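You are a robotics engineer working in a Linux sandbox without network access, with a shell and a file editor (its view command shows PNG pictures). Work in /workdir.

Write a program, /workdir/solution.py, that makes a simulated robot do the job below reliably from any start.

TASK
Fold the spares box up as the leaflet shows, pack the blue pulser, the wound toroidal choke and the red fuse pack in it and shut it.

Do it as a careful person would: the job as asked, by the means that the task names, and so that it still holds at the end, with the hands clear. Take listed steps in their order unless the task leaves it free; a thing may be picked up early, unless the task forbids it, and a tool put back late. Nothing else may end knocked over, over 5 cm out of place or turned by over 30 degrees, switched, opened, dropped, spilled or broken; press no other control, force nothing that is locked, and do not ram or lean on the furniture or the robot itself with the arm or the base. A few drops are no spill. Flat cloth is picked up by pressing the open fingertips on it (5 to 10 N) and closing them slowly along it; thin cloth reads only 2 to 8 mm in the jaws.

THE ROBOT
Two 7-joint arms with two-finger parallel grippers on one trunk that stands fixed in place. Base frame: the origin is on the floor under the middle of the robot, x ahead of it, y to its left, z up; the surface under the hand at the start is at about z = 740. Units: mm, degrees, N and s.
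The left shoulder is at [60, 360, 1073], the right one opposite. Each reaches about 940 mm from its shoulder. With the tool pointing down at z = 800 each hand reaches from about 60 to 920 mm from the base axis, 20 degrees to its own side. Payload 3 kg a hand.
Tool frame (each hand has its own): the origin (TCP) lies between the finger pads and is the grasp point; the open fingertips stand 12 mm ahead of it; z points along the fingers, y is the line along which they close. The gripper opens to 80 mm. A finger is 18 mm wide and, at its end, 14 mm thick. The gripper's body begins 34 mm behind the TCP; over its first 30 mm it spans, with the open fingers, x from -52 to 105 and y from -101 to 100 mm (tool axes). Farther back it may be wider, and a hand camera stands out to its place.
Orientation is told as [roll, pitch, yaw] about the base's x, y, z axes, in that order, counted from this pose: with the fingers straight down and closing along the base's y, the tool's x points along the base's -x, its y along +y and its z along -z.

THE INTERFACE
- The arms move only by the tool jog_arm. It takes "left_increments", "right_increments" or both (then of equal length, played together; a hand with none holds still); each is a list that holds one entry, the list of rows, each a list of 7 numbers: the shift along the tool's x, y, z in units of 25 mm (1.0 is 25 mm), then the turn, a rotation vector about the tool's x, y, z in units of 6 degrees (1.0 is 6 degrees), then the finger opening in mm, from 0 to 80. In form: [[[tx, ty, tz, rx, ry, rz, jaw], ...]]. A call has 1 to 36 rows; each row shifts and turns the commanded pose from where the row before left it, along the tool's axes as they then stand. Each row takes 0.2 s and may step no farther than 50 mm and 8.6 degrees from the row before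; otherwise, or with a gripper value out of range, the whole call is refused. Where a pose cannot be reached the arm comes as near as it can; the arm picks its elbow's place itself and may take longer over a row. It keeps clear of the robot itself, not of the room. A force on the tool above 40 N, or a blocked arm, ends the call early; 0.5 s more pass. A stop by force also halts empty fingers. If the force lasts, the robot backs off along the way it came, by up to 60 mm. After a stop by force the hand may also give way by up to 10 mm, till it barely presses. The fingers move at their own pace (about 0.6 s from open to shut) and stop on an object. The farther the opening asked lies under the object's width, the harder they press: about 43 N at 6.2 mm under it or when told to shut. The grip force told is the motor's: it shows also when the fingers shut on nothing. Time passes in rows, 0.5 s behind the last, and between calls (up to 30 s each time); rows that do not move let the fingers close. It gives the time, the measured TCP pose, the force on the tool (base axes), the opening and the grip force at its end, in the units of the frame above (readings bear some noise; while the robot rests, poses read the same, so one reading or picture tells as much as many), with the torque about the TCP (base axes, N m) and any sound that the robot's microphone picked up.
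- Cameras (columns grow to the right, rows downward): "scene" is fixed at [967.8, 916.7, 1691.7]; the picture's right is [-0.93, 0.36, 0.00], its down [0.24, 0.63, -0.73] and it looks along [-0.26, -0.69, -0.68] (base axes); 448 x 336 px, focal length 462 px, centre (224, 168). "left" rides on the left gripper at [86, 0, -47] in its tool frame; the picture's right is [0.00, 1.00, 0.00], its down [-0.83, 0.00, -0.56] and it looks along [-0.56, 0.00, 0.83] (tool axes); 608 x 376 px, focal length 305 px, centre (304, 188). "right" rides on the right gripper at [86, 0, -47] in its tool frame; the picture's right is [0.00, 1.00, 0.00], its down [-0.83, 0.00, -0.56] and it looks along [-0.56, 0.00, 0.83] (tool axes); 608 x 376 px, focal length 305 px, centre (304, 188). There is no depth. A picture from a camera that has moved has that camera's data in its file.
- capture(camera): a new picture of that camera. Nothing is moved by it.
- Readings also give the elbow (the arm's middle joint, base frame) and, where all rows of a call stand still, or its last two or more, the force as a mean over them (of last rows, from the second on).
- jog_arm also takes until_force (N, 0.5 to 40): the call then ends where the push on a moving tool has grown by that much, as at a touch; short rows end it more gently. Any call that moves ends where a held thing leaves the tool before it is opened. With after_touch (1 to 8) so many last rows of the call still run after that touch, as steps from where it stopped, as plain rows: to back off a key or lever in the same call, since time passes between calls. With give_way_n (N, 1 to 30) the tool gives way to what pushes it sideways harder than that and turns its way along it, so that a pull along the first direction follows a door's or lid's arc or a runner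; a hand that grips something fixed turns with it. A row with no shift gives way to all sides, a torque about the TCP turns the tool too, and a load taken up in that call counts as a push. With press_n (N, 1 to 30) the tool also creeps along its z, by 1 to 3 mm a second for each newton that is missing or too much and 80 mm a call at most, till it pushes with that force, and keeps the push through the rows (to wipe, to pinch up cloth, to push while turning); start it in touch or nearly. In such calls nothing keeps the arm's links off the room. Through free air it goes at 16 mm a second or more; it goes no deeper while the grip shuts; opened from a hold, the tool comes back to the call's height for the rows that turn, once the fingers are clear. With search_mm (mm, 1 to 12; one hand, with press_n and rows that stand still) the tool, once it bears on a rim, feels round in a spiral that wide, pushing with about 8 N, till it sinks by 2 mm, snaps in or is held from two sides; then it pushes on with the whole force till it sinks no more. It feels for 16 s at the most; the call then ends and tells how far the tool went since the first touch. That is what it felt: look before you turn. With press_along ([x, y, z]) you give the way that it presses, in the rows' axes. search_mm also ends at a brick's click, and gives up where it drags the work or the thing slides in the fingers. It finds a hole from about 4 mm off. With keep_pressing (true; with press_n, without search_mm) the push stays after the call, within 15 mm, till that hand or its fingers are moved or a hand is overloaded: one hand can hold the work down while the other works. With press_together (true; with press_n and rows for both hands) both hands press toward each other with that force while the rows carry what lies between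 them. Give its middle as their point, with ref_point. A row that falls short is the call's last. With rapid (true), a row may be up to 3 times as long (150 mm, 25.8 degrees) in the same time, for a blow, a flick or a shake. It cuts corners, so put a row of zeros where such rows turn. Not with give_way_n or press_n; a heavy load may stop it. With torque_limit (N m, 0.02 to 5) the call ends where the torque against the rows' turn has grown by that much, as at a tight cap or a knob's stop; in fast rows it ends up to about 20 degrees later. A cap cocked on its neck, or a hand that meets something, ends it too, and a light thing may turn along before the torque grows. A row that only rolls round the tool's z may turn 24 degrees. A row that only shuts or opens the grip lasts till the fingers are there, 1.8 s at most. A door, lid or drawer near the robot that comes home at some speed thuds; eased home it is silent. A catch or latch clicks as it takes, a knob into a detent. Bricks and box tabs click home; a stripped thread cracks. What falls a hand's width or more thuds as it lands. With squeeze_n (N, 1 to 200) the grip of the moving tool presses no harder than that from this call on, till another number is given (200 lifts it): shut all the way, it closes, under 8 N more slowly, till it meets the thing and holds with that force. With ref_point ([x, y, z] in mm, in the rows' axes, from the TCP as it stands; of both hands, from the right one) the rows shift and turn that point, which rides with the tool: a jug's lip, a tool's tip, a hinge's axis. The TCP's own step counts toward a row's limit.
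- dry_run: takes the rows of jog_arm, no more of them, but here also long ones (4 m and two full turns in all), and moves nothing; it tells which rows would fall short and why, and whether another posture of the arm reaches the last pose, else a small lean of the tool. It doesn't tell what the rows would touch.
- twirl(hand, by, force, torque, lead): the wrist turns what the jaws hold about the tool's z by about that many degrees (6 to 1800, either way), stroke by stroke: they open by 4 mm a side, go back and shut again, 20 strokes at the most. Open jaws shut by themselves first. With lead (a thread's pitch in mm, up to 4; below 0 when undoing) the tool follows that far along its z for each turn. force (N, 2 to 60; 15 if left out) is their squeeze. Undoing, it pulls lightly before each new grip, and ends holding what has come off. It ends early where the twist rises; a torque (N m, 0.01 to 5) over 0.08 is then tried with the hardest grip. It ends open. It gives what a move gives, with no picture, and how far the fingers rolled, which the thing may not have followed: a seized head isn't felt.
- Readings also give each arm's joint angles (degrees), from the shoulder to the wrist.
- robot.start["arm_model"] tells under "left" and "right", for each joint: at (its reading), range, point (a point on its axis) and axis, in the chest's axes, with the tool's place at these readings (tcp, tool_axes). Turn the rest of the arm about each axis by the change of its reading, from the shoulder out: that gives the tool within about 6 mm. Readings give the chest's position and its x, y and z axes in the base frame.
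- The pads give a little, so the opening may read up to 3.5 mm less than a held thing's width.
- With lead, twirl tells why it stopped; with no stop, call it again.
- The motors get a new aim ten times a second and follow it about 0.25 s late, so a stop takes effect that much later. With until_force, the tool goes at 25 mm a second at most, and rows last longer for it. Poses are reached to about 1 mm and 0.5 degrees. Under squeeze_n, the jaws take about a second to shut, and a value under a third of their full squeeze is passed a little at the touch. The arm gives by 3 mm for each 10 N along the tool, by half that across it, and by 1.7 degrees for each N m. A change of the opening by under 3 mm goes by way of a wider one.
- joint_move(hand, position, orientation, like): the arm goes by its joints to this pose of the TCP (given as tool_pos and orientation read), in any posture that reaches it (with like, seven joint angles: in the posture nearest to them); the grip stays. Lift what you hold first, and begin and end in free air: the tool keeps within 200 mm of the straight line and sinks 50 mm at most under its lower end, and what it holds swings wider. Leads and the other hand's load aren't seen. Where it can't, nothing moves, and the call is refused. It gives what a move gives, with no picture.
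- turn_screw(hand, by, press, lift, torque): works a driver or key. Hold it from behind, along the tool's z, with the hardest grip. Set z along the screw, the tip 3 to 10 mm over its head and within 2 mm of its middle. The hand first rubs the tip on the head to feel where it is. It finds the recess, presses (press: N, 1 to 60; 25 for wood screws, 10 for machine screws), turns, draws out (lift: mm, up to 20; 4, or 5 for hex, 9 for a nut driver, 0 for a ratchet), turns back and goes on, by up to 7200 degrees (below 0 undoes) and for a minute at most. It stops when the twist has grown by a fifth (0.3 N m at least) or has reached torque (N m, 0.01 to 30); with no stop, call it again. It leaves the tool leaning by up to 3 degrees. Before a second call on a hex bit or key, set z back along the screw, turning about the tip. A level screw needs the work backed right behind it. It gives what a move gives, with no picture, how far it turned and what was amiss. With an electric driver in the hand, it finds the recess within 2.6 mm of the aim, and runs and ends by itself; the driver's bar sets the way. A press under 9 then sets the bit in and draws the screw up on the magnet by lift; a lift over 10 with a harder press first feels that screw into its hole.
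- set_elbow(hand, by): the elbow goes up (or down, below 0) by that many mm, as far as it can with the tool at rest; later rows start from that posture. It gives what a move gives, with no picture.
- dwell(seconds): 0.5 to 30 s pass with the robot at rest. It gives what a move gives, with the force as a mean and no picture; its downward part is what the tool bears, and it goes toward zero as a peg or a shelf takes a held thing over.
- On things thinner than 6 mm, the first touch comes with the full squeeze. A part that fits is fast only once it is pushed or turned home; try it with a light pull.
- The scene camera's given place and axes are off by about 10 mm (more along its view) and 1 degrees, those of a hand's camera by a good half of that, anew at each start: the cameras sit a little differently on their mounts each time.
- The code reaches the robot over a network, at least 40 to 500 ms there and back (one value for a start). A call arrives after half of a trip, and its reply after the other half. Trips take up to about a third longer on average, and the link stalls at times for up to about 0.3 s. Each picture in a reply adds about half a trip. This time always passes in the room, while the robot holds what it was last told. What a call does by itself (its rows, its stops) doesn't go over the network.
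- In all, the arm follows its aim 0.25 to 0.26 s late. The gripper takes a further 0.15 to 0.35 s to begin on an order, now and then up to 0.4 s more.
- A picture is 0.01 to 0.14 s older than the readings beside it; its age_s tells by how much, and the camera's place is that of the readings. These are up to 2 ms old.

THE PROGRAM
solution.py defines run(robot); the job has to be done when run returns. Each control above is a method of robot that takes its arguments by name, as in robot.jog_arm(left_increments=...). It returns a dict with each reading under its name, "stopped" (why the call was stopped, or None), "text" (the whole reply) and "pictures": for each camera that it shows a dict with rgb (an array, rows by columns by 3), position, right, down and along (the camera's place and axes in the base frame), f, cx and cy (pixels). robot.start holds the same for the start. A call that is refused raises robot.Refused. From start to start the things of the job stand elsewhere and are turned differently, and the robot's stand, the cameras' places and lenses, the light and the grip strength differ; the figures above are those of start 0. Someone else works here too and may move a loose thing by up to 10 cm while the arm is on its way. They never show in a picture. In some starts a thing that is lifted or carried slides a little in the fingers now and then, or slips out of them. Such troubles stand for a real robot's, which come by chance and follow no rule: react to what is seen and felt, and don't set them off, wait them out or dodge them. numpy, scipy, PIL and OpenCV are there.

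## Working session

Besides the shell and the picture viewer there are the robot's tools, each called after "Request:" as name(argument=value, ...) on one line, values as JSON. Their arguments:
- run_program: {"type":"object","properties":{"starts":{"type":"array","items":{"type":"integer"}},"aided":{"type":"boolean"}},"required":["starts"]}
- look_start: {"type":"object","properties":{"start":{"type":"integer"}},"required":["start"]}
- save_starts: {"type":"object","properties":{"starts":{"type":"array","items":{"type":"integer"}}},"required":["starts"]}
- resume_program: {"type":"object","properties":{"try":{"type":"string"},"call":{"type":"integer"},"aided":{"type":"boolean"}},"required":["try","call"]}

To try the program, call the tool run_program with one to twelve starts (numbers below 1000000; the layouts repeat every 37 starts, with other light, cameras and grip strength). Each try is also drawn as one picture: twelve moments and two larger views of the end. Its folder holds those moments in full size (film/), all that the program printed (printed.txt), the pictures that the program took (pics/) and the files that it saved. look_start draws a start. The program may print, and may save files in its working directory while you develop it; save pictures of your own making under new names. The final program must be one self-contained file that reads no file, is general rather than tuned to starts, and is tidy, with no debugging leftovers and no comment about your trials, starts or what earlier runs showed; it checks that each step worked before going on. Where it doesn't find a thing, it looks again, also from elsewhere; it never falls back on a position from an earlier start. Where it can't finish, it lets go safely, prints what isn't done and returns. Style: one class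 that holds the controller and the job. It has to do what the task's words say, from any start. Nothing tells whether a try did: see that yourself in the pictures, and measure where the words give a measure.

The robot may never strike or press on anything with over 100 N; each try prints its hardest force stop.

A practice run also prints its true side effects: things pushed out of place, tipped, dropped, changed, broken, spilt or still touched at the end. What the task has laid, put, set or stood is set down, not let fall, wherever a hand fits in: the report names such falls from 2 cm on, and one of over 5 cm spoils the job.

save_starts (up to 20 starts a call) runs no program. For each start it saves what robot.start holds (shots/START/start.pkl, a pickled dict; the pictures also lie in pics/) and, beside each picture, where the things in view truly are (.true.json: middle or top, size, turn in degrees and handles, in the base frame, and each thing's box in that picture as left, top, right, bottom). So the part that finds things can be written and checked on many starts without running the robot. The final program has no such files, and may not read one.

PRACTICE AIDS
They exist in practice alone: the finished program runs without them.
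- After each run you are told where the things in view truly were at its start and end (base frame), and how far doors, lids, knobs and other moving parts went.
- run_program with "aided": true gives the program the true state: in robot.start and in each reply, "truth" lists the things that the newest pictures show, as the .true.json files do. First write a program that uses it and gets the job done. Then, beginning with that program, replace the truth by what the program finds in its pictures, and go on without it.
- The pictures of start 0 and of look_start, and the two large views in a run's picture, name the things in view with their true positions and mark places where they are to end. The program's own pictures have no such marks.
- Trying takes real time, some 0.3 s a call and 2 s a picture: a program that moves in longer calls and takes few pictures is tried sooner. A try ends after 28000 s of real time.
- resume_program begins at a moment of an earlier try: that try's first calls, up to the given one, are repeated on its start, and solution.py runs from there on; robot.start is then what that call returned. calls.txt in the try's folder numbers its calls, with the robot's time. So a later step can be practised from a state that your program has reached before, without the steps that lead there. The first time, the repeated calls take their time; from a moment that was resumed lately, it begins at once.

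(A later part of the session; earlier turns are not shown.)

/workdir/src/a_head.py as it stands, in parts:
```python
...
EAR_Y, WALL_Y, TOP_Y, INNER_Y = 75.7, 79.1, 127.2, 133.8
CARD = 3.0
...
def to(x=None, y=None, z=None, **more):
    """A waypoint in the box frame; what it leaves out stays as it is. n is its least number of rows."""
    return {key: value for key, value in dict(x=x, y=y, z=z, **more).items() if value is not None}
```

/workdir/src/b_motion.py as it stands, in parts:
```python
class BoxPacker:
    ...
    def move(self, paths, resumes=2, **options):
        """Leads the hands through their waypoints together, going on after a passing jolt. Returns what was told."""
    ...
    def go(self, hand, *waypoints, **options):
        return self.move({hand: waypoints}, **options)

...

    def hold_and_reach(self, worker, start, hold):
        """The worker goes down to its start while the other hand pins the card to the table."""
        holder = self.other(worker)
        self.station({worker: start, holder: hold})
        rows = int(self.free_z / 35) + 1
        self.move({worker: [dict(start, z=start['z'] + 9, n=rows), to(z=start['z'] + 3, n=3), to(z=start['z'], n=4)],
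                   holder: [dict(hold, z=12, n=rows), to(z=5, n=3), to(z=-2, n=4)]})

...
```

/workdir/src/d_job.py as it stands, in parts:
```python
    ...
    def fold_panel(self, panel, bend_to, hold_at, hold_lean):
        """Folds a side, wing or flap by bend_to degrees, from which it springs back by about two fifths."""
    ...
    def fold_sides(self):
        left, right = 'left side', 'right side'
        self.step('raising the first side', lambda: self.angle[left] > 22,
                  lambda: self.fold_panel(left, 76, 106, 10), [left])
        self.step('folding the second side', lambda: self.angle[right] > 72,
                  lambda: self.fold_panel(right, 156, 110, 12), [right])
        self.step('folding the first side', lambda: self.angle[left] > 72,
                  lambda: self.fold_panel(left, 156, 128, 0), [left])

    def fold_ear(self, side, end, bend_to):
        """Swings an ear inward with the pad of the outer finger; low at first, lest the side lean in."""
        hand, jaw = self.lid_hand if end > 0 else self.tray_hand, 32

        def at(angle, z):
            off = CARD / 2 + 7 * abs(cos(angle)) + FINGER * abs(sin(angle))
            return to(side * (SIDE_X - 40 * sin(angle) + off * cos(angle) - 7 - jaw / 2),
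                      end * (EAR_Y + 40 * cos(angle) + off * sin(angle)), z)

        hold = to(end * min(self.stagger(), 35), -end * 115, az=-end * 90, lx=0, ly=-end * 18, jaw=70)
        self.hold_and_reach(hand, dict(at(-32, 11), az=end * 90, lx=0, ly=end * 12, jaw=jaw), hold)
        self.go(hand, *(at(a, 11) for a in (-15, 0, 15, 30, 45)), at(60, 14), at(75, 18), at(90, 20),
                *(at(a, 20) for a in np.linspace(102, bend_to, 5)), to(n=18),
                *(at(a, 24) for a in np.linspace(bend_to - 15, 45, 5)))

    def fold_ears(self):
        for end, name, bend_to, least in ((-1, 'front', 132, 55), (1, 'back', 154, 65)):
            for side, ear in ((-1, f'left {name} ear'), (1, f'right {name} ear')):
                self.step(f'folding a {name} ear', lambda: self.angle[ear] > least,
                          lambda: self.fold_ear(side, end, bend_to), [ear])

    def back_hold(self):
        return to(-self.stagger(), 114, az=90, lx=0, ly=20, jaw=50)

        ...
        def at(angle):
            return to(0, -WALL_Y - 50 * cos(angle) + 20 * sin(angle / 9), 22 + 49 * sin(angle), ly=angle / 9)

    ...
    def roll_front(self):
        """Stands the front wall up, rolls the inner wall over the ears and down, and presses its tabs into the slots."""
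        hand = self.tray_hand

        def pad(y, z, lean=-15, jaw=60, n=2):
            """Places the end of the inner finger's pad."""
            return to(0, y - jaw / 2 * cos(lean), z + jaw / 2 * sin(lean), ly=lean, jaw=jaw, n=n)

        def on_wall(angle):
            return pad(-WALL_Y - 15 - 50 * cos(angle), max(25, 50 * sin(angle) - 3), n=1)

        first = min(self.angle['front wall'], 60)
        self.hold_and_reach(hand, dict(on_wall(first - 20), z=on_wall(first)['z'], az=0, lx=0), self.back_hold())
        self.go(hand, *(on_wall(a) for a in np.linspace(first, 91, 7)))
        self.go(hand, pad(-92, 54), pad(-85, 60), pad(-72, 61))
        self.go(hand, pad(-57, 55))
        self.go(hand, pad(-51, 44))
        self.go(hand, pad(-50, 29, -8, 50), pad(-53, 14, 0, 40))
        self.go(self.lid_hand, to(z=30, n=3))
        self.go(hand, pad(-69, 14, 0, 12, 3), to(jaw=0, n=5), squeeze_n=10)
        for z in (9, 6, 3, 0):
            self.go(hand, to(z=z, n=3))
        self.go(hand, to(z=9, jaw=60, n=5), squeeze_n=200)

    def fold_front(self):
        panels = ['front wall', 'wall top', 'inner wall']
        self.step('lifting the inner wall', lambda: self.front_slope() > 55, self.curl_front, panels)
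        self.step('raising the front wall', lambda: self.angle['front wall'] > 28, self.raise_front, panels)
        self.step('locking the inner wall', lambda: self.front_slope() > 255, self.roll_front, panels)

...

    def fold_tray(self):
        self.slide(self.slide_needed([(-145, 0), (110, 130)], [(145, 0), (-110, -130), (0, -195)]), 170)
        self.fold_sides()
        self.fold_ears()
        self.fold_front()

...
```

Request:
resume_program(try="049_start6", call=82, aided=true)

```text
start 6: the program ran to its end; ended at 229 s after 15 calls; force stops 2, the hardest at 40 N; side effects: kitbox inner is still touched; picture: runs/050_start6/film.png
truly, at the start (base frame, mm): spares box middle [543.0, 48.0, 741.0], turned -58.0 degrees; blue pulser middle [872.0, 63.0, 750.0], turned 59.0 degrees; spares box inside top [545.0, 49.0, 743.0], turned -58.0 degrees; wound toroidal choke middle [612.0, -147.0, 750.0], turned -180.0 degrees; red fuse pack middle [770.0, -56.0, 750.0], turned -134.0 degrees; spares box right front ear middle [509.0, -97.0, 741.0], turned to -0.0 degrees (shut 90.0, open 0.0); spares box left side middle [488.0, 138.0, 741.0], turned to 0.0 degrees (shut 90.0, open 0.0); spares box left back ear middle [575.0, 192.0, 741.0], turned to 0.0 degrees (shut 90.0, open 0.0); spares box right side middle [599.0, -42.0, 741.0], turned to 0.0 degrees (shut 90.0, open 0.0); spares box wall top middle [432.0, -21.0, 741.0], turned to -0.0 degrees (shut 90.0, open 0.0); spares box inner wall middle [409.0, -35.0, 741.0], turned to 0.0 degrees (shut 90.0, open 0.0); spares box front wall middle [455.0, -6.0, 741.0], turned to -0.0 degrees (shut 90.0, open 0.0); spares box left front ear middle [399.0, 83.0, 741.0],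 turned to -0.0 degrees (shut 90.0, open 0.0); spares box left lid wing middle [667.0, 236.0, 741.0], turned to 0.0 degrees (shut 90.0, open 0.0); spares box back wall middle [631.0, 102.0, 741.0], turned to -0.0 degrees (shut 90.0, open 0.0); spares box right back ear middle [686.0, 12.0, 741.0], turned to 0.0 degrees (shut 90.0, open 0.0)
truly, at the end (base frame, mm): spares box middle [597.0, 80.0, 741.0], turned -54.0 degrees; blue pulser middle [872.0, 63.0, 750.0], turned 59.0 degrees; spares box inside top [598.0, 81.0, 743.0], turned -54.0 degrees; wound toroidal choke middle [612.0, -147.0, 750.0], turned -180.0 degrees; red fuse pack middle [770.0, -56.0, 750.0], turned -134.0 degrees; spares box front wall middle [538.0, 37.0, 765.0], turned to 105.1 degrees (shut 90.0, open 0.0); spares box back wall middle [680.0, 141.0, 742.0], turned to 0.0 degrees (shut 90.0, open 0.0); spares box wall top middle [544.0, 41.0, 791.0], turned to 6.5 degrees (shut 90.0, open 0.0); spares box inner wall middle [564.0, 56.0, 794.0], turned to 68.0 degrees (shut 90.0, open 0.0); spares box left back ear middle [599.0, 208.0, 771.0], turned to 84.5 degrees (shut 90.0, open 0.0); spares box left front ear middle [481.0, 121.0, 772.0], turned to 105.0 degrees (shut 90.0, open 0.0); spares box right back ear middle [720.0, 44.0, 771.0], turned to 84.2 degrees (shut 90.0, open 0.0); spares box left side middle [534.0, 165.0, 744.0], turned to 6.8 degrees (shut 90.0, open 0.0); spares box right front ear middle [602.0, -43.0, 772.0], turned to 105.0 degrees (shut 90.0, open 0.0); spares box lid middle [759.0, 199.0, 742.0], turned to -0.0 degrees (shut 90.0, open 0.0); spares box right side middle [659.0, -5.0, 744.0], turned to 6.8 degrees (shut 90.0, open 0.0)
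truly, parts that move: spares box right front ear turns from 90 (shut) to 0 (open) degrees: -0 at the start, -0 to 154.7 on the way, 105 at the end; spares box left side turns from 90 (shut) to 0 (open) degrees: 0 at the start, 0 to 76.9 on the way, 6.8 at the end; spares box left back ear turns from 90 (shut) to 0 (open) degrees: 0 at the start, 0 to 85.2 on the way, 84.5 at the end; spares box right side turns from 90 (shut) to 0 (open) degrees: 0 at the start, 0 to 77.9 on the way, 6.8 at the end; spares box wall top turns from 90 (shut) to 0 (open) degrees: -0 at the start, -0 to 19.3 on the way, 6.5 at the end; spares box inner wall turns from 90 (shut) to 0 (open) degrees: 0 at the start, 0 to 145.7 on the way, 68 at the end; spares box front wall turns from 90 (shut) to 0 (open) degrees: -0 at the start, -0.1 to 137.5 on the way, 105.1 at the end; spares box left front ear turns from 90 (shut) to 0 (open) degrees: -0 at the start, -0 to 154.6 on the way, 105 at the end
```

```bash
cd /workdir; dev/L | cut -c1-190; tail -3 runs/049_start6/calls.txt | cut -c1-100
```

```text
#83 station t204 A[-19.7 114.2 129.4] F[0 0 0] w50 B[-0. -169.6 129.9] F[-1 0 -1] w60 | box=[0 0]0t0 LS=74 RS=78 LF=72 RF=72 LB=85 RB=85 FW=40 WT=6 IW=45
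#84 hold_and_reach t207 B[-0.2 -170.8 22.5] F[0 -1 0] w60 A[-18.9 114.1 5.8] F[-4 -6 18] w50 | box=[1 1]0t0
#85 roll_front t209 B[-0.6 -123.8 39.8] F[1 -3 1] w59 | box=[1 2]0t0 LF=90 RF=90 FW=87 IW=53
#86 roll_front t211 B[-0.2 -103.6 54.7] F[1 -7 3] w58 | box=[1 3]0t6 LS=71 LF=131 RF=137 FW=100 BW=6
#87 roll_front t212 B[0.2 -90.1 48.9] F[1 -13 5] w57 | box=[1 11]0t5 LS=66 LF=153 RF=153 FW=108 WT=8 BW=4
#88 roll_front t213 B[1. -84.1 37.4] F[1 -14 5] w57 | box=[1 17]1t0 LS=61 LF=155 RF=155 FW=112 BW=0
#89 roll_front t214 B[-0.2 -67.3 32.2] F[3 -7 34] w39 | LS=32 LF=150 RF=150 FW=130 WT=6
#90 roll_front t216 A[-19.6 113.4 29.8] F[0 0 0] w50 | LS=13 LF=147 RF=147 FW=138 WT=4 IW=46
#91 roll_front t220 B[-0.2 -75.2 14.1] F[0 -1 1] w0 | box=[2 21]1t0 LS=7 LF=108 RF=108 FW=105 WT=6 IW=62
#92 roll_front t222 B[-0.1 -75.2 9.4] F[0 1 1] w0 | LF=106 RF=106 IW=69
#93 roll_front t223 B[-0.1 -74.4 9.1] F[-1 1 6] w0 | 
#94 roll_front t224 B[-0.5 -73.2 8.7] F[1 2 10] w0 | LF=108 RF=108
#95 roll_front t226 B[-0.4 -71. 7.7] F[2 4 14] w0 | LF=110 RF=110 FW=108
#96 roll_front t227 B[-0.1 -72.6 8.7] F[1 1 1] w6 | box=[-2 42]4t0 RS=7 LF=105 RF=105 FW=105 IW=67 // stopped in row 3 (right hand): t
#97 roll_front t229 B[-0.3 -75. 9.4] F[1 0 2] w60 A[-20.2 114.3 29.7] F[1 0 -1] w50 | box=[-4 51]4t0
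93 219.4 s jog_arm
94 220.9 s jog_arm
95 222.9 s jog_arm
```

```bash
cd /workdir; python3 - <<'P'
s=open('src/d_job.py').read()
a=s.index("        def on_wall(angle)"); b=s.index("        self.go(self.lid_hand, to(z=30, n=3))")
s=s[:a]+'''        self.hold_and_reach(hand, dict(pad(-160, 57), az=0, lx=0), self.back_hold())
        self.go(hand, pad(-124, 58, n=3), pad(-103, 65), pad(-70, 66, n=3))
        self.go(hand, pad(-58, 55))
        self.go(hand, pad(-55, 42))
        self.go(hand, pad(-55, 29, -8, 50), pad(-55, 14, 0, 40))
'''+s[b:]
s=s.replace("fold_panel(right, 156","fold_panel(right, 174").replace("fold_panel(left, 156","fold_panel(left, 174").replace("'front', 132, 55","'front', 118, 50")
s=s.replace("dict(at(-32, 11)","dict(at(-45, 11)").replace("for a in (-15, 0, 15, 30, 45))","for a in (-30, -15, 0, 15, 30, 45))")
s=s.replace("""    def fold_tray(self):
""","""    def fold_tray(self):
""")
open('src/d_job.py','w').write(s)
P
sed -i 's/tries=3/tries=1/' src/d_job.py; dev/mk 's.find_box(); s.fold_tray(); s.fold_lid()' Aided
```

```text
(no output)
```

Request:
run_program(starts=[6], aided=true)

```text
start 6: the program ran to its end; ended at 212 s after 92 calls; force stops 2, the hardest at 51 N; side effects: none; picture: runs/051_start6/film.png
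truly, at the start (base frame, mm): spares box middle [543.0, 48.0, 741.0], turned -58.0 degrees; blue pulser middle [872.0, 63.0, 750.0], turned 59.0 degrees; spares box inside top [545.0, 49.0, 743.0], turned -58.0 degrees; wound toroidal choke middle [612.0, -147.0, 750.0], turned -180.0 degrees; red fuse pack middle [770.0, -56.0, 750.0], turned -134.0 degrees; spares box right front ear middle [509.0, -97.0, 741.0], turned to -0.0 degrees (shut 90.0, open 0.0); spares box left side middle [488.0, 138.0, 741.0], turned to 0.0 degrees (shut 90.0, open 0.0); spares box left back ear middle [575.0, 192.0, 741.0], turned to 0.0 degrees (shut 90.0, open 0.0); spares box right side middle [599.0, -42.0, 741.0], turned to 0.0 degrees (shut 90.0, open 0.0); spares box wall top middle [432.0, -21.0, 741.0], turned to -0.0 degrees (shut 90.0, open 0.0); spares box inner wall middle [409.0, -35.0, 741.0], turned to 0.0 degrees (shut 90.0, open 0.0); spares box front wall middle [455.0, -6.0, 741.0], turned to -0.0 degrees (shut 90.0, open 0.0); spares box left front ear middle [399.0, 83.0, 741.0], turned to -0.0 degrees (shut 90.0, open 0.0); spares box left lid wing middle [667.0, 236.0, 741.0], turned to 0.0 degrees (shut 90.0, open 0.0); spares box back wall middle [631.0, 102.0, 741.0], turned to -0.0 degrees (shut 90.0, open 0.0); spares box right back ear middle [686.0, 12.0, 741.0], turned to 0.0 degrees (shut 90.0, open 0.0)
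truly, at the end (base frame, mm): spares box middle [572.0, 57.0, 742.0], turned -58.0 degrees; blue pulser middle [872.0, 63.0, 750.0], turned 59.0 degrees; spares box inside top [574.0, 58.0, 743.0], turned -58.0 degrees; wound toroidal choke middle [612.0, -147.0, 750.0], turned -180.0 degrees; red fuse pack middle [770.0, -56.0, 750.0], turned -134.0 degrees; spares box inner wall middle [484.0, 1.0, 802.0], turned to 65.7 degrees (shut 90.0, open 0.0); spares box wall top middle [476.0, -4.0, 779.0], turned to 8.1 degrees (shut 90.0, open 0.0); spares box left back ear middle [609.0, 146.0, 767.0], turned to 84.7 degrees (shut 90.0, open 0.0); spares box front wall middle [491.0, 6.0, 759.0], turned to 46.2 degrees (shut 90.0, open 0.0); spares box left front ear middle [477.0, 60.0, 767.0], turned to 84.0 degrees (shut 90.0, open 0.0); spares box right front ear middle [534.0, -30.0, 767.0], turned to 84.5 degrees (shut 90.0, open 0.0); spares box right back ear middle [668.0, 51.0, 767.0], turned to 85.4 degrees (shut 90.0, open 0.0); spares box back wall middle [660.0, 112.0, 742.0], turned to -0.1 degrees (shut 90.0, open 0.0); spares box left side middle [528.0, 127.0, 766.0], turned to 86.9 degrees (shut 90.0, open 0.0); spares box right side middle [616.0, -13.0, 766.0], turned to 87.5 degrees (shut 90.0, open 0.0); spares box lid middle [743.0, 164.0, 741.0], turned to 0.1 degrees (shut 90.0, open 0.0)
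truly, parts that move: spares box right front ear turns from 90 (shut) to 0 (open) degrees: -0 at the start, -64.9 to 114.1 on the way, 84.5 at the end; spares box left side turns from 90 (shut) to 0 (open) degrees: 0 at the start, 0 to 133.9 on the way, 86.9 at the end; spares box left back ear turns from 90 (shut) to 0 (open) degrees: 0 at the start, -34.5 to 85.3 on the way, 84.7 at the end; spares box right side turns from 90 (shut) to 0 (open) degrees: 0 at the start, 0 to 158.6 on the way, 87.5 at the end; spares box wall top turns from 90 (shut) to 0 (open) degrees: -0 at the start, -0 to 22.7 on the way, 8.1 at the end; spares box inner wall turns from 90 (shut) to 0 (open) degrees: 0 at the start, 0 to 146.3 on the way, 65.7 at the end; spares box front wall turns from 90 (shut) to 0 (open) degrees: -0 at the start, -0.1 to 91.9 on the way, 46.2 at the end; spares box left front ear turns from 90 (shut) to 0 (open) degrees: -0 at the start, -32.9 to 113.8 on the way, 84 at the end
```

```bash
cd /workdir; dev/L | cut -c1-160
```

```text
yaw -58.0 [543. 48. 740.] left 1
#2 hold_and_reach t10 A[-144.6 -0.5 0.7] F[0 0 -1] w20 B[25.3 0.2 4.7] F[2 -3 13] w60 | 
#3 bear_on t12 A[-136.1 0.2 1.1] F[-10 0 1] w20 | box=[2 1]0t0
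#4 bear_on t14 A[-135.7 0.3 1.1] F[-10 2 3] w20 | box=[3 1]0t0
#5 lift_edge t16 A[-125.7 -0.4 29.4] F[-12 0 4] w20 | LS=34
#6 lift_edge t18 A[-147.1 -0.8 2.4] F[-1 0 0] w20 | box=[-1 2]0t0 LS=11
#7 fold_panel t22 A[-144.4 -0.2 49.] F[0 -1 0] w20 | box=[-1 1]0t0 LS=33
#12 hold_and_reach t29 B[145.6 -0.2 0.3] F[0 -1 0] w20 A[-28.4 0.2 4.9] F[-6 -3 16] w60 | 
#13 bear_on t31 B[138.1 -0.1 0.6] F[8 0 0] w20 | 
#14 bear_on t33 B[138. -0.1 0.6] F[11 -1 -1] w20 | 
#15 lift_edge t35 B[127.3 -0.2 31.5] F[10 0 2] w20 | box=[-1 1]0t0 RS=38
#16 lift_edge t37 B[147.5 -0.5 2.4] F[0 0 -1] w20 | box=[4 1]0t0 RS=14
#17 fold_panel t45 B[57.4 1.4 14.2] F[13 -6 16] w20 | RS=159 RF=-65 RB=-67
#18 fold_panel t48 B[145.3 0.3 48.2] F[1 2 0] w20 | RS=89 RF=-34 RB=-35
#23 hold_and_reach t56 A[-144.7 -0. 7.9] F[0 -1 0] w20 B[46.8 0.7 3.1] F[2 -5 13] w60 | 
#24 fold_panel t61 A[-61.9 0.4 26.9] F[-1 1 4] w20 | box=[3 1]0t0 LS=134 // stopped in row 22 (right hand): 
#25 fold_panel t68 A[-144.5 -0.3 46.8] F[0 0 0] w20 B[47.9 1.3 3.2] F[3 -2 10] w60 | LS=88 LF=-33 LB=-34
#30 hold_and_reach t79 B[-96.1 -95.8 10.9] F[0 -1 0] w32 A[-18.7 115.3 5.5] F[-7 -4 20] w69 | box=[1 -1]0t0
#31 fold_ear t87 B[-30.7 -107.7 24.1] F[0 -1 0] w32 | box=[1 0]0t0 LS=82 LF=65
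#32 fold_ear t88 B[-38.6 -113.8 24.4] F[-1 -1 -1] w32 | 
#37 hold_and_reach t95 B[95.8 -95.2 11.9] F[0 0 -1] w32 A[-18.7 115.5 5.6] F[-6 -5 21] w69 | box=[1 1]0t0
#38 fold_ear t103 B[30.9 -106.6 25.1] F[0 0 0] w32 | RS=82 RF=64
#39 fold_ear t104 B[39.4 -113.2 24.7] F[0 0 0] w32 | 
#44 hold_and_reach t111 A[-95.8 93.6 11.2] F[-1 0 0] w32 B[19.1 -114.6 5.6] F[3 -5 18] w70 | 
#45 fold_ear t119 A[-25.7 100.5 24.4] F[1 0 0] w32 | box=[-1 1]0t0 LB=85
#46 fold_ear t120 A[-39.1 111.8 24.3] F[0 1 0] w32 | 
#51 hold_and_reach t127 A[95.9 94.4 10.9] F[0 0 1] w32 B[19.2 -114.1 5.7] F[2 -5 17] w70 | 
#52 fold_ear t135 A[26.5 102.3 25.5] F[0 1 0] w32 | box=[-1 1]0t0 RB=86
#53 fold_ear t136 A[39.1 112.5 24.1] F[1 0 0] w32 | 
#58 hold_and_reach t143 B[-0.6 -194.7 0.7] F[-1 1 0] w12 A[-18.4 114.1 5.8] F[-4 -3 17] w49 | 
#59 bear_on t145 B[-0.7 -186.3 0.3] F[1 -8 2] w12 | box=[0 2]0t0
#60 bear_on t147 B[-0.9 -185.6 0.2] F[0 -10 3] w12 | box=[0 4]0t0
#61 lift_edge t150 B[0.2 -166.6 38.6] F[2 -10 8] w12 | box=[0 6]0t0 WT=19 IW=32
#62 lift_edge t152 B[-1.2 -197.2 3.] F[0 0 1] w12 | box=[0 0]0t0 WT=5 IW=12
#63 curl_front t154 B[-0.4 -163.9 33.7] F[0 -5 4] w12 | WT=18 IW=47
#64 curl_front t156 B[-0.5 -131.7 29.] F[0 -3 2] w13 | WT=15 IW=103
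#65 curl_front t161 B[-1. -118. 13.6] F[-1 -3 2] w12 | LF=80 RF=80 IW=146
#66 curl_front t162 B[0.6 -162.7 55.8] F[0 0 0] w12 | LF=65 RF=64 WT=6 IW=82
#71 hold_and_reach t174 B[-1. -135.6 22.4] F[0 0 -1] w60 A[-19.2 113.9 5.9] F[-4 -5 17] w49 | 
#72 raise_front t182 B[-0.9 -116.2 110.3] F[0 -1 0] w70 | box=[1 5]0t0 LS=73 LF=67 RF=67 FW=39 IW=45
#77 hold_and_reach t189 B[-0.3 -189.9 49.8] F[1 0 1] w60 A[-19. 113.9 5.8] F[-5 -5 17] w49 | 
#78 roll_front t192 B[-1. -100.5 59.] F[0 -1 1] w60 | LF=84 RF=84 FW=72 WT=9 IW=77
#79 roll_front t193 B[-0.9 -86.1 53.4] F[-1 0 11] w61 | LF=102 RF=102 FW=85
#80 roll_front t194 B[-1. -79.4 46.8] F[1 5 19] w62 | LS=79 LF=114 RF=114 FW=92 IW=83
#81 roll_front t195 B[-0.3 -68.1 49.3] F[0 1 2] w40 | box=[0 4]0t0 LS=81 LF=88 RF=88 FW=84 IW=94 // stopped in row 4 (right hand): t
#82 roll_front t197 B[-0.2 -73.9 17.4] F[0 3 6] w41 A[-18.6 114.5 5.8] F[-2 -2 18] w50 | LS=88 RS=88 LF=90 RF=90 FW=90 WT=23 IW=133
#83 roll_front t198 A[-19.8 113.3 29.3] F[1 -1 0] w49 | box=[1 -1]0t0 LF=87 RF=87 FW=65 WT=11 IW=97
#84 roll_front t202 B[0.2 -75.9 13.5] F[0 0 0] w21 | box=[1 17]0t2 LF=85 RF=85 FW=46 IW=110
#85 roll_front t203 B[-0.1 -75.6 8.2] F[1 0 0] w21 | box=[0 17]0t0
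#86 roll_front t205 B[-0.2 -75.4 7.7] F[2 -1 3] w21 | 
#87 roll_front t206 B[-0.3 -75. 7.6] F[2 -4 9] w21 | box=[-1 18]0t0
#88 roll_front t207 B[-0.3 -75. 7.4] F[2 -4 15] w21 | box=[0 19]0t0
#89 roll_front t209 B[-0.4 -75.4 9.2] F[1 0 2] w60 | box=[-1 18]0t0 IW=107
#90 rise t211 A[-18.9 113.4 128.5] F[0 0 1] w49 B[-0.4 -74.6 130.3] F[0 0 0] w60 | WT=8 IW=66
Traceback (most recent call last):
 File "solution.py", line 596, in run
 s.find_box(); s.fold_tray(); s.fold_lid()
 ~~~~~~~~~~~^^
 File "solution.py", line 502, in fold_tray
 self.fold_front()
 ~~~~~~~~~~~~~~~^^
 File "solution.py", line 414, in fold_front
 self.step('locking the inner wall', lambda: self.front_slope() > 255, self.roll_front, panels)
 ~~~~~~~~~^^^^^^^^^^^^^^^^^^^^^^^^^^^^^^^^^^^^^^^^^^^^^^^^^^^^^^^^^^^^^^^^^^^^^^^^^^^^^^^^^^^^^
 File "solution.py", line 260, in step
 raise RuntimeError(what)
RuntimeError: locking the inner wall
```

```bash
cd /workdir; python3 - <<'P'
s=open('src/d_job.py').read()
a=s.index("        self.hold_and_reach(hand, dict(pad(-160, 57)"); b=s.index("        for z in (9, 6, 3, 0)")
s=s[:a]+'''        on_back_ears = to(0, EAR_Y + 3, az=90, lx=0, ly=20, jaw=80)
        self.hold_and_reach(hand, dict(pad(-160, 57), az=0, lx=0), on_back_ears, height=46)
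        self.go(hand, pad(-124, 58, n=3), pad(-103, 65), pad(-70, 66, n=3))
        self.go(hand, pad(-58, 55))
        self.go(hand, pad(-55, 42))
        self.go(hand, pad(-55, 29, -8, 50), pad(-57, 14, 0, 30))
        self.go(hand, pad(-69, 13, 0, 12, 3))
        self.go(self.lid_hand, to(z=75, n=3))
        self.go(hand, to(jaw=0, n=5), squeeze_n=10)
'''+s[b:]
s=s.replace("fold_panel(right, 174","fold_panel(right, 158").replace("fold_panel(left, 174","fold_panel(left, 158").replace("'front', 118, 50","'front', 154, 65")
s=s.replace("dict(at(-45, 11)","dict(at(-36, 11)").replace("for a in (-30, -15, 0, 15, 30, 45))","for a in (-15, 0, 15, 30, 45))")
open('src/d_job.py','w').write(s)
s=open('src/b_motion.py').read()
s=s.replace("def hold_and_reach(self, worker, start, hold):","def hold_and_reach(self, worker, start, hold, height=CARD):").replace("holder: [dict(hold, z=12, n=rows), to(z=5, n=3), to(z=-2, n=4)]})","holder: [dict(hold, z=height + 9, n=rows), to(z=height + 2, n=3), to(z=height - 5, n=4)]})")
open('src/b_motion.py','w').write(s)
P
dev/mk 's.find_box(); s.fold_tray(); s.fold_lid()' Aided
```

```text
(no output)
```

Request:
run_program(starts=[6], aided=true)

```text
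start 6: the program ran to its end; ended at 214 s after 91 calls; force stops 2, the hardest at 43 N; side effects: none; picture: runs/052_start6/film.png
truly, at the start (base frame, mm): spares box middle [543.0, 48.0, 741.0], turned -58.0 degrees; blue pulser middle [872.0, 63.0, 750.0], turned 59.0 degrees; spares box inside top [545.0, 49.0, 743.0], turned -58.0 degrees; wound toroidal choke middle [612.0, -147.0, 750.0], turned -180.0 degrees; red fuse pack middle [770.0, -56.0, 750.0], turned -134.0 degrees; spares box right front ear middle [509.0, -97.0, 741.0], turned to -0.0 degrees (shut 90.0, open 0.0); spares box left side middle [488.0, 138.0, 741.0], turned to 0.0 degrees (shut 90.0, open 0.0); spares box left back ear middle [575.0, 192.0, 741.0], turned to 0.0 degrees (shut 90.0, open 0.0); spares box right side middle [599.0, -42.0, 741.0], turned to 0.0 degrees (shut 90.0, open 0.0); spares box wall top middle [432.0, -21.0, 741.0], turned to -0.0 degrees (shut 90.0, open 0.0); spares box inner wall middle [409.0, -35.0, 741.0], turned to 0.0 degrees (shut 90.0, open 0.0); spares box front wall middle [455.0, -6.0, 741.0], turned to -0.0 degrees (shut 90.0, open 0.0); spares box left front ear middle [399.0, 83.0, 741.0], turned to -0.0 degrees (shut 90.0, open 0.0); spares box left lid wing middle [667.0, 236.0, 741.0], turned to 0.0 degrees (shut 90.0, open 0.0); spares box back wall middle [631.0, 102.0, 741.0], turned to -0.0 degrees (shut 90.0, open 0.0); spares box right back ear middle [686.0, 12.0, 741.0], turned to 0.0 degrees (shut 90.0, open 0.0)
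truly, at the end (base frame, mm): spares box middle [553.0, 49.0, 741.0], turned -58.0 degrees; blue pulser middle [872.0, 63.0, 750.0], turned 59.0 degrees; spares box inside top [554.0, 50.0, 743.0], turned -58.0 degrees; wound toroidal choke middle [612.0, -147.0, 750.0], turned -180.0 degrees; red fuse pack middle [770.0, -56.0, 750.0], turned -134.0 degrees; spares box inner wall middle [478.0, 2.0, 797.0], turned to 70.6 degrees (shut 90.0, open 0.0); spares box wall top middle [461.0, -9.0, 783.0], turned to 30.8 degrees (shut 90.0, open 0.0); spares box front wall middle [473.0, -1.0, 761.0], turned to 52.1 degrees (shut 90.0, open 0.0); spares box right back ear middle [653.0, 45.0, 767.0], turned to 75.4 degrees (shut 90.0, open 0.0); spares box right front ear middle [516.0, -38.0, 767.0], turned to 85.1 degrees (shut 90.0, open 0.0); spares box left back ear middle [593.0, 143.0, 768.0], turned to 72.1 degrees (shut 90.0, open 0.0); spares box left front ear middle [458.0, 54.0, 768.0], turned to 85.3 degrees (shut 90.0, open 0.0); spares box back wall middle [640.0, 104.0, 742.0], turned to 0.1 degrees (shut 90.0, open 0.0); spares box right side middle [597.0, -21.0, 766.0], turned to 86.1 degrees (shut 90.0, open 0.0); spares box left side middle [508.0, 120.0, 766.0], turned to 84.9 degrees (shut 90.0, open 0.0); spares box lid middle [723.0, 157.0, 742.0], turned to -0.1 degrees (shut 90.0, open 0.0)
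truly, parts that move: spares box right front ear turns from 90 (shut) to 0 (open) degrees: -0 at the start, -58.9 to 102.1 on the way, 85.1 at the end; spares box left side turns from 90 (shut) to 0 (open) degrees: 0 at the start, 0 to 152.1 on the way, 84.9 at the end; spares box left back ear turns from 90 (shut) to 0 (open) degrees: 0 at the start, -49.1 to 85 on the way, 72.1 at the end; spares box right side turns from 90 (shut) to 0 (open) degrees: 0 at the start, 0 to 155 on the way, 86.1 at the end; spares box wall top turns from 90 (shut) to 0 (open) degrees: -0 at the start, -0 to 58.2 on the way, 30.8 at the end; spares box inner wall turns from 90 (shut) to 0 (open) degrees: 0 at the start, 0 to 146.1 on the way, 70.6 at the end; spares box front wall turns from 90 (shut) to 0 (open) degrees: -0 at the start, -0.1 to 90.6 on the way, 52.1 at the end; spares box left front ear turns from 90 (shut) to 0 (open) degrees: -0 at the start, -49.2 to 90.1 on the way, 85.3 at the end
```

```bash
cd /workdir; dev/L | cut -c1-160 | sed -n '/raise_front/,$p'
```

```text
#70 raise_front t180 B[0.6 -115.9 109.4] F[-1 0 0] w70 | box=[1 5]0t0 FW=40 IW=45
#75 hold_and_reach t189 B[-0.4 -190.1 49.7] F[0 1 0] w60 A[2.2 81.4 50.8] F[-1 1 18] w77 | box=[0 0]0t1 LS=82 LB=81 RB=81
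#76 roll_front t192 B[0.1 -100.1 58.7] F[0 -1 0] w60 | box=[0 0]0t0 FW=74 WT=8 IW=77
#77 roll_front t193 B[0.2 -87.5 49.] F[2 -1 4] w60 | LF=87 RF=91 RB=79 FW=79 WT=10 IW=91
#78 roll_front t194 B[-0. -79.9 44.1] F[2 3 16] w61 | RS=82 LF=89 RF=102 LB=79 FW=88
#79 roll_front t195 B[0.8 -66.9 45.7] F[-1 -1 0] w34 | box=[-3 2]1t1 LS=87 RS=89 RF=89 LB=77 FW=81 IW=109 // stopped in row 4 (right hand): t
#80 roll_front t197 B[0. -71.3 15.6] F[1 2 3] w31 A[0.5 80.1 47.9] F[2 1 14] w78 | box=[-4 0]1t0 LS=90 RS=92 LB=73 RB=77 FW=90 WT=16 IW=137
#81 roll_front t199 B[-0.4 -76.2 14.8] F[0 -1 4] w15 | box=[-3 -4]1t0 LB=69 RB=73 WT=38 IW=130
#82 roll_front t201 A[-1.6 77.5 74.7] F[1 0 1] w80 | box=[-4 -2]1t0 LB=72 RB=75 WT=43 IW=128
#83 roll_front t202 B[-0.5 -75.8 14.4] F[1 0 0] w13 | WT=45
#84 roll_front t204 B[0. -75.3 13.6] F[1 -3 10] w12 | box=[-3 -1]1t0 WT=50 IW=125
#85 roll_front t206 B[-0. -75.2 11.] F[1 -5 10] w11 | box=[-3 -1]0t0 WT=54 IW=122
#86 roll_front t208 B[-0.2 -75.6 8.1] F[0 -3 10] w10 | WT=57
#87 roll_front t210 B[-0.2 -75.5 8.] F[2 -6 18] w10 | box=[-2 0]0t0 IW=120
#88 roll_front t211 B[0.4 -76.2 10.1] F[0 -1 1] w60 | box=[-3 -4]0t0 LS=85 RS=86 LF=86 RF=86 FW=63 WT=32 IW=81
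#89 rise t213 A[-2.1 77.4 129.8] F[0 0 0] w80 B[-0.8 -75.2 131.1] F[1 0 0] w60 | box=[-2 -2]0t0 FW=52 IW=71
Traceback (most recent call last):
 File "solution.py", line 598, in run
 s.find_box(); s.fold_tray(); s.fold_lid()
 ~~~~~~~~~~~^^
 File "solution.py", line 504, in fold_tray
 self.fold_front()
 ~~~~~~~~~~~~~~~^^
 File "solution.py", line 416, in fold_front
 self.step('locking the inner wall', lambda: self.front_slope() > 255, self.roll_front, panels)
 ~~~~~~~~~^^^^^^^^^^^^^^^^^^^^^^^^^^^^^^^^^^^^^^^^^^^^^^^^^^^^^^^^^^^^^^^^^^^^^^^^^^^^^^^^^^^^^
 File "solution.py", line 260, in step
 raise RuntimeError(what)
RuntimeError: locking the inner wall
```

```bash
cd /workdir; python3 - <<'P'
s=open('src/d_job.py').read()
s=s.replace("""on_back_ears, height=46)
""","""on_back_ears, height=50)
        self.go(self.lid_hand, to(z=43, jaw=62, n=5))
""")
s=s.replace("to(jaw=0, n=5), squeeze_n=10)","to(jaw=0, n=5), squeeze_n=7)").replace("for z in (9, 6, 3, 0)","for z in (6, 1, -2, -5)").replace("pad(-57, 14, 0, 30)","pad(-57, 11, 0, 30)").replace("pad(-69, 13, 0, 12, 3)","pad(-69, 10, 0, 12, 3)")
open('src/d_job.py','w').write(s)
P
dev/mk 's.roll_front()' Aided 052 73
```

```text
(no output)
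```

Request:
resume_program(try="052_start6", call=73, aided=true)

```text
start 6: the program ran to its end; ended at 210 s after 15 calls; force stops 1, the hardest at 40 N; side effects: kitbox inner is still touched; picture: runs/053_start6/film.png
truly, at the start (base frame, mm): spares box middle [543.0, 48.0, 741.0], turned -58.0 degrees; blue pulser middle [872.0, 63.0, 750.0], turned 59.0 degrees; spares box inside top [545.0, 49.0, 743.0], turned -58.0 degrees; wound toroidal choke middle [612.0, -147.0, 750.0], turned -180.0 degrees; red fuse pack middle [770.0, -56.0, 750.0], turned -134.0 degrees; spares box right front ear middle [509.0, -97.0, 741.0], turned to -0.0 degrees (shut 90.0, open 0.0); spares box left side middle [488.0, 138.0, 741.0], turned to 0.0 degrees (shut 90.0, open 0.0); spares box left back ear middle [575.0, 192.0, 741.0], turned to 0.0 degrees (shut 90.0, open 0.0); spares box right side middle [599.0, -42.0, 741.0], turned to 0.0 degrees (shut 90.0, open 0.0); spares box wall top middle [432.0, -21.0, 741.0], turned to -0.0 degrees (shut 90.0, open 0.0); spares box inner wall middle [409.0, -35.0, 741.0], turned to 0.0 degrees (shut 90.0, open 0.0); spares box front wall middle [455.0, -6.0, 741.0], turned to -0.0 degrees (shut 90.0, open 0.0); spares box left front ear middle [399.0, 83.0, 741.0], turned to -0.0 degrees (shut 90.0, open 0.0); spares box left lid wing middle [667.0, 236.0, 741.0], turned to 0.0 degrees (shut 90.0, open 0.0); spares box back wall middle [631.0, 102.0, 741.0], turned to -0.0 degrees (shut 90.0, open 0.0); spares box right back ear middle [686.0, 12.0, 741.0], turned to 0.0 degrees (shut 90.0, open 0.0)
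truly, at the end (base frame, mm): spares box middle [554.0, 47.0, 741.0], turned -58.0 degrees; blue pulser middle [872.0, 63.0, 750.0], turned 59.0 degrees; spares box inside top [555.0, 48.0, 743.0], turned -58.0 degrees; wound toroidal choke middle [612.0, -147.0, 750.0], turned -180.0 degrees; red fuse pack middle [770.0, -56.0, 750.0], turned -134.0 degrees; spares box front wall middle [479.0, 0.0, 764.0], turned to 66.7 degrees (shut 90.0, open 0.0); spares box inner wall middle [491.0, 8.0, 793.0], turned to 86.0 degrees (shut 90.0, open 0.0); spares box wall top middle [471.0, -5.0, 789.0], turned to 25.7 degrees (shut 90.0, open 0.0); spares box left front ear middle [459.0, 52.0, 768.0], turned to 86.2 degrees (shut 90.0, open 0.0); spares box right front ear middle [517.0, -40.0, 767.0], turned to 86.7 degrees (shut 90.0, open 0.0); spares box left back ear middle [593.0, 139.0, 768.0], turned to 77.1 degrees (shut 90.0, open 0.0); spares box right back ear middle [653.0, 42.0, 767.0], turned to 77.9 degrees (shut 90.0, open 0.0); spares box back wall middle [642.0, 101.0, 741.0], turned to -0.0 degrees (shut 90.0, open 0.0); spares box left side middle [510.0, 118.0, 766.0], turned to 85.2 degrees (shut 90.0, open 0.0); spares box right side middle [598.0, -24.0, 766.0], turned to 86.4 degrees (shut 90.0, open 0.0); spares box lid middle [725.0, 153.0, 741.0], turned to 0.0 degrees (shut 90.0, open 0.0)
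truly, parts that move: spares box right front ear turns from 90 (shut) to 0 (open) degrees: -0 at the start, -58.9 to 92.3 on the way, 86.7 at the end; spares box left side turns from 90 (shut) to 0 (open) degrees: 0 at the start, 0 to 152.1 on the way, 85.2 at the end; spares box left back ear turns from 90 (shut) to 0 (open) degrees: 0 at the start, -49.1 to 85 on the way, 77.1 at the end; spares box right side turns from 90 (shut) to 0 (open) degrees: 0 at the start, 0 to 155 on the way, 86.4 at the end; spares box wall top turns from 90 (shut) to 0 (open) degrees: -0 at the start, -0 to 45.5 on the way, 25.7 at the end; spares box inner wall turns from 90 (shut) to 0 (open) degrees: 0 at the start, 0 to 146.1 on the way, 86 at the end; spares box front wall turns from 90 (shut) to 0 (open) degrees: -0 at the start, -0.1 to 90.7 on the way, 66.7 at the end; spares box left front ear turns from 90 (shut) to 0 (open) degrees: -0 at the start, -49.2 to 90.2 on the way, 86.2 at the end
```

```bash
cd /workdir; dev/L | cut -c1-170
```

```text
#74 station t186 A[0.9 79.1 129.2] F[0 0 0] w80 B[0.2 -189.8 129.9] F[1 1 0] w60 | box=[0 0]0t0 LS=78 RS=78 LF=85 RF=85 LB=85 RB=86 FW=40 WT=6 IW=45
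#75 hold_and_reach t189 B[-0.9 -189.6 50.] F[0 0 0] w60 A[1.2 80. 51.9] F[-1 0 13] w78 | LS=81 LB=81 RB=81
#76 roll_front t191 A[1. 79.2 47.2] F[-2 1 6] w61 | LS=90 RS=88 LB=83 RB=83
#77 roll_front t194 B[-0.2 -99.5 59.3] F[0 0 1] w60 | LF=88 RF=88 FW=71 WT=8 IW=79
#78 roll_front t195 B[-0.1 -87.7 47.9] F[-1 -2 1] w60 | FW=73 WT=10 IW=97
#79 roll_front t196 B[-0. -83.3 37.5] F[0 0 6] w60 | RF=92 FW=76 IW=109
#80 roll_front t198 B[-0.2 -72.5 11.8] F[-1 0 1] w30 | box=[1 -6]0t0 RS=92 LF=90 RF=90 LB=74 RB=74 FW=89 WT=13 IW=133
#81 roll_front t199 B[-0.4 -76.2 10.3] F[0 -3 1] w22 | box=[0 -7]0t0 RB=76 FW=91 WT=20 IW=138
#82 roll_front t201 A[-0.2 78. 74.5] F[1 0 0] w62 | box=[1 -3]0t0 LB=77 RB=78 WT=35 IW=132
#83 roll_front t203 B[-0.3 -74.9 10.2] F[2 0 0] w16 | LS=92 WT=40 IW=128
#84 roll_front t204 B[-0.4 -75.1 10.] F[-1 -3 8] w16 | 
#85 roll_front t205 B[-0.6 -74.6 9.] F[1 -6 18] w16 | box=[0 -2]0t0 WT=43 IW=126
#86 roll_front t207 B[-0.6 -74.5 8.9] F[1 -7 23] w16 | 
#87 roll_front t208 B[-0.7 -74.2 8.7] F[1 -10 30] w16 | WT=46 IW=124
#88 roll_front t210 B[-0.8 -75.8 9.] F[0 0 -1] w60 | LS=85 RS=86 LF=86 RF=87 FW=67 WT=26 IW=86
```

```bash
cd /workdir; dev/mk 'h=s.tray_hand; s.go(h,to(jaw=0,n=5)); s.go(h,to(z=4,n=3)); s.go(h,to(z=-3,n=4)); [s.go(h,to(n=4),squeeze_n=q) for q in (15,10,6,3)]; s.go(h,to(z=-6,n=3)); s.go(h,to(n=4),squeeze_n=200); s.go(h,to(z=9,jaw=60,n=5))' Aided 053 82
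```

```text
(no output)
```

Request:
resume_program(try="053_start6", call=82, aided=true)

```text
start 6: the program ran to its end; ended at 220 s after 11 calls; force stops 1, the hardest at 40 N; side effects: none; picture: runs/054_start6/film.png
truly, at the start (base frame, mm): spares box middle [543.0, 48.0, 741.0], turned -58.0 degrees; blue pulser middle [872.0, 63.0, 750.0], turned 59.0 degrees; spares box inside top [545.0, 49.0, 743.0], turned -58.0 degrees; wound toroidal choke middle [612.0, -147.0, 750.0], turned -180.0 degrees; red fuse pack middle [770.0, -56.0, 750.0], turned -134.0 degrees; spares box right front ear middle [509.0, -97.0, 741.0], turned to -0.0 degrees (shut 90.0, open 0.0); spares box left side middle [488.0, 138.0, 741.0], turned to 0.0 degrees (shut 90.0, open 0.0); spares box left back ear middle [575.0, 192.0, 741.0], turned to 0.0 degrees (shut 90.0, open 0.0); spares box right side middle [599.0, -42.0, 741.0], turned to 0.0 degrees (shut 90.0, open 0.0); spares box wall top middle [432.0, -21.0, 741.0], turned to -0.0 degrees (shut 90.0, open 0.0); spares box inner wall middle [409.0, -35.0, 741.0], turned to 0.0 degrees (shut 90.0, open 0.0); spares box front wall middle [455.0, -6.0, 741.0], turned to -0.0 degrees (shut 90.0, open 0.0); spares box left front ear middle [399.0, 83.0, 741.0], turned to -0.0 degrees (shut 90.0, open 0.0); spares box left lid wing middle [667.0, 236.0, 741.0], turned to 0.0 degrees (shut 90.0, open 0.0); spares box back wall middle [631.0, 102.0, 741.0], turned to -0.0 degrees (shut 90.0, open 0.0); spares box right back ear middle [686.0, 12.0, 741.0], turned to 0.0 degrees (shut 90.0, open 0.0)
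truly, at the end (base frame, mm): spares box middle [558.0, 50.0, 742.0], turned -58.0 degrees; blue pulser middle [872.0, 63.0, 750.0], turned 59.0 degrees; spares box inside top [560.0, 51.0, 743.0], turned -58.0 degrees; wound toroidal choke middle [612.0, -147.0, 750.0], turned -180.0 degrees; red fuse pack middle [770.0, -56.0, 750.0], turned -134.0 degrees; spares box front wall middle [491.0, 7.0, 766.0], turned to 89.5 degrees (shut 90.0, open 0.0); spares box inner wall middle [497.0, 11.0, 767.0], turned to 97.5 degrees (shut 90.0, open 0.0); spares box wall top middle [494.0, 9.0, 790.0], turned to 81.6 degrees (shut 90.0, open 0.0); spares box right front ear middle [522.0, -35.0, 766.0], turned to 89.6 degrees (shut 90.0, open 0.0); spares box left front ear middle [466.0, 54.0, 766.0], turned to 89.6 degrees (shut 90.0, open 0.0); spares box right back ear middle [657.0, 46.0, 766.0], turned to 77.9 degrees (shut 90.0, open 0.0); spares box left back ear middle [598.0, 140.0, 766.0], turned to 77.1 degrees (shut 90.0, open 0.0); spares box back wall middle [645.0, 105.0, 742.0], turned to -0.2 degrees (shut 90.0, open 0.0); spares box right side middle [602.0, -20.0, 766.0], turned to 88.9 degrees (shut 90.0, open 0.0); spares box left side middle [514.0, 119.0, 766.0], turned to 88.9 degrees (shut 90.0, open 0.0); spares box lid middle [728.0, 157.0, 741.0], turned to 0.1 degrees (shut 90.0, open 0.0)
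truly, parts that move: spares box right front ear turns from 90 (shut) to 0 (open) degrees: -0 at the start, -0 to 92.3 on the way, 89.6 at the end; spares box left side turns from 90 (shut) to 0 (open) degrees: 0 at the start, 0 to 91.7 on the way, 88.9 at the end; spares box left back ear turns from 90 (shut) to 0 (open) degrees: 0 at the start, 0 to 84.9 on the way, 77.1 at the end; spares box right side turns from 90 (shut) to 0 (open) degrees: 0 at the start, 0 to 92 on the way, 88.9 at the end; spares box wall top turns from 90 (shut) to 0 (open) degrees: -0 at the start, -0 to 81.7 on the way, 81.6 at the end; spares box inner wall turns from 90 (shut) to 0 (open) degrees: 0 at the start, 0 to 137.5 on the way, 97.5 at the end; spares box front wall turns from 90 (shut) to 0 (open) degrees: -0 at the start, -0 to 90.7 on the way, 89.5 at the end; spares box left front ear turns from 90 (shut) to 0 (open) degrees: -0 at the start, -0 to 90.2 on the way, 89.6 at the end
```

```bash
cd /workdir; dev/L | cut -c1-170
```

```text
#83 run t203 B[-0.3 -74.6 10.3] F[0 0 0] w10 | box=[1 1]0t0 LS=92 RS=92 LF=90 RF=90 LB=77 RB=78 FW=91 WT=53 IW=124
#84 run t205 B[-0.2 -74.7 9.8] F[0 -3 14] w9 | WT=58 IW=121
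#85 run t207 B[-0.4 -74.5 9.6] F[2 -10 30] w9 | box=[0 1]0t0
#86 run t208 B[-0.6 -74.2 7.9] F[0 0 1] w9 | WT=60 // stopped in row 2 (right hand): t
#87 run t210 B[-0.7 -73.9 7.8] F[1 -8 26] w9 A[-0. 78.1 75.3] F[0 -1 -1] w62 | box=[0 2]0t0 IW=119
#88 run t212 B[-0.7 -73.7 7.7] F[1 -9 27] w9 | 
#89 run t213 B[-0.8 -73.5 7.6] F[-1 -6 24] w9 | WT=62
#90 run t215 B[-0.8 -73. 6.6] F[-1 -5 21] w10 | LS=88 RS=88 WT=71 IW=108
#91 run t216 B[-0.9 -72.5 5.6] F[0 -6 25] w11 | WT=80 IW=99 // heard: click, click
#92 run t218 B[-0.9 -72.7 5.5] F[-1 -5 25] w9 | box=[0 4]0t1 WT=82
#93 run t220 B[0.1 -74.7 8.8] F[1 -1 0] w60 | box=[-1 3]0t0
```

```bash
cd /workdir; python3 - <<'P'
s=open('src/d_job.py').read()
a=s.index("        on_back_ears = to("); b=s.index("    def fold_front")
s=s[:a]+'''        on_back_ears = to(0, EAR_Y + 2, az=90, lx=0, ly=20, jaw=80)
        self.hold_and_reach(hand, dict(pad(-160, 57), az=0, lx=0), on_back_ears, height=51)
        self.go(self.lid_hand, to(y=EAR_Y - 1, z=42, jaw=61, n=5))
        self.go(hand, pad(-124, 58, n=3), pad(-103, 65), pad(-70, 66, n=3), pad(-58, 55), pad(-54, 42),
                pad(-51, 29, -8, 50), pad(-52, 11, 0, 38, 3))
        self.move({hand: [to(y=-EAR_Y, jaw=0, n=3), to(n=5)], self.lid_hand: [to(n=4), to(z=80, n=4)]})
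        for _ in range(3):
            told = self.go(hand, to(z=3, n=3)) + self.go(hand, to(n=3), to(z=-5, n=6), to(n=4), squeeze_n=2)
            told += self.go(hand, to(z=0, n=4), squeeze_n=200)
            if 'click' in told:
                break
        self.go(hand, to(z=9, n=2), to(jaw=70, n=4))

'''+s[b:]
open('src/d_job.py','w').write(s)
P
dev/mk 's.fold_front(); s.fold_lid()' Aided 052 73
```

```text
(no output)
```

Request:
resume_program(try="052_start6", call=73, aided=true)

```text
start 6: the program ran to its end; ended at 221 s after 18 calls; force stops 0; side effects: none; picture: runs/055_start6/film.png
truly, at the start (base frame, mm): spares box middle [543.0, 48.0, 741.0], turned -58.0 degrees; blue pulser middle [872.0, 63.0, 750.0], turned 59.0 degrees; spares box inside top [545.0, 49.0, 743.0], turned -58.0 degrees; wound toroidal choke middle [612.0, -147.0, 750.0], turned -180.0 degrees; red fuse pack middle [770.0, -56.0, 750.0], turned -134.0 degrees; spares box right front ear middle [509.0, -97.0, 741.0], turned to -0.0 degrees (shut 90.0, open 0.0); spares box left side middle [488.0, 138.0, 741.0], turned to 0.0 degrees (shut 90.0, open 0.0); spares box left back ear middle [575.0, 192.0, 741.0], turned to 0.0 degrees (shut 90.0, open 0.0); spares box right side middle [599.0, -42.0, 741.0], turned to 0.0 degrees (shut 90.0, open 0.0); spares box wall top middle [432.0, -21.0, 741.0], turned to -0.0 degrees (shut 90.0, open 0.0); spares box inner wall middle [409.0, -35.0, 741.0], turned to 0.0 degrees (shut 90.0, open 0.0); spares box front wall middle [455.0, -6.0, 741.0], turned to -0.0 degrees (shut 90.0, open 0.0); spares box left front ear middle [399.0, 83.0, 741.0], turned to -0.0 degrees (shut 90.0, open 0.0); spares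 box left lid wing middle [667.0, 236.0, 741.0], turned to 0.0 degrees (shut 90.0, open 0.0); spares box back wall middle [631.0, 102.0, 741.0], turned to -0.0 degrees (shut 90.0, open 0.0); spares box right back ear middle [686.0, 12.0, 741.0], turned to 0.0 degrees (shut 90.0, open 0.0)
truly, at the end (base frame, mm): spares box middle [552.0, 45.0, 741.0], turned -58.0 degrees; blue pulser middle [872.0, 63.0, 750.0], turned 59.0 degrees; spares box inside top [554.0, 46.0, 743.0], turned -58.0 degrees; wound toroidal choke middle [612.0, -147.0, 750.0], turned -180.0 degrees; red fuse pack middle [770.0, -56.0, 750.0], turned -134.0 degrees; spares box inner wall middle [473.0, -3.0, 800.0], turned to 78.4 degrees (shut 90.0, open 0.0); spares box wall top middle [459.0, -12.0, 783.0], turned to 11.6 degrees (shut 90.0, open 0.0); spares box front wall middle [473.0, -4.0, 761.0], turned to 52.2 degrees (shut 90.0, open 0.0); spares box left front ear middle [457.0, 51.0, 768.0], turned to 85.3 degrees (shut 90.0, open 0.0); spares box left back ear middle [592.0, 137.0, 768.0], turned to 78.1 degrees (shut 90.0, open 0.0); spares box right front ear middle [514.0, -42.0, 767.0], turned to 85.1 degrees (shut 90.0, open 0.0); spares box right back ear middle [651.0, 40.0, 767.0], turned to 79.2 degrees (shut 90.0, open 0.0); spares box back wall middle [640.0, 100.0, 742.0], turned to 0.1 degrees (shut 90.0, open 0.0); spares box left side middle [509.0, 117.0, 766.0], turned to 84.9 degrees (shut 90.0, open 0.0); spares box right side middle [596.0, -25.0, 766.0], turned to 86.1 degrees (shut 90.0, open 0.0); spares box lid middle [724.0, 151.0, 742.0], turned to -0.1 degrees (shut 90.0, open 0.0)
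truly, parts that move: spares box right front ear turns from 90 (shut) to 0 (open) degrees: -0 at the start, -0 to 90.1 on the way, 85.1 at the end; spares box left side turns from 90 (shut) to 0 (open) degrees: 0 at the start, 0 to 90.9 on the way, 84.9 at the end; spares box left back ear turns from 90 (shut) to 0 (open) degrees: 0 at the start, 0 to 85.6 on the way, 78.1 at the end; spares box right side turns from 90 (shut) to 0 (open) degrees: 0 at the start, 0 to 90.8 on the way, 86.1 at the end; spares box wall top turns from 90 (shut) to 0 (open) degrees: -0 at the start, -0 to 25.2 on the way, 11.6 at the end; spares box inner wall turns from 90 (shut) to 0 (open) degrees: 0 at the start, 0 to 137.5 on the way, 78.4 at the end; spares box front wall turns from 90 (shut) to 0 (open) degrees: -0 at the start, -0 to 90.6 on the way, 52.2 at the end; spares box left front ear turns from 90 (shut) to 0 (open) degrees: -0 at the start, -0 to 90.1 on the way, 85.3 at the end
```

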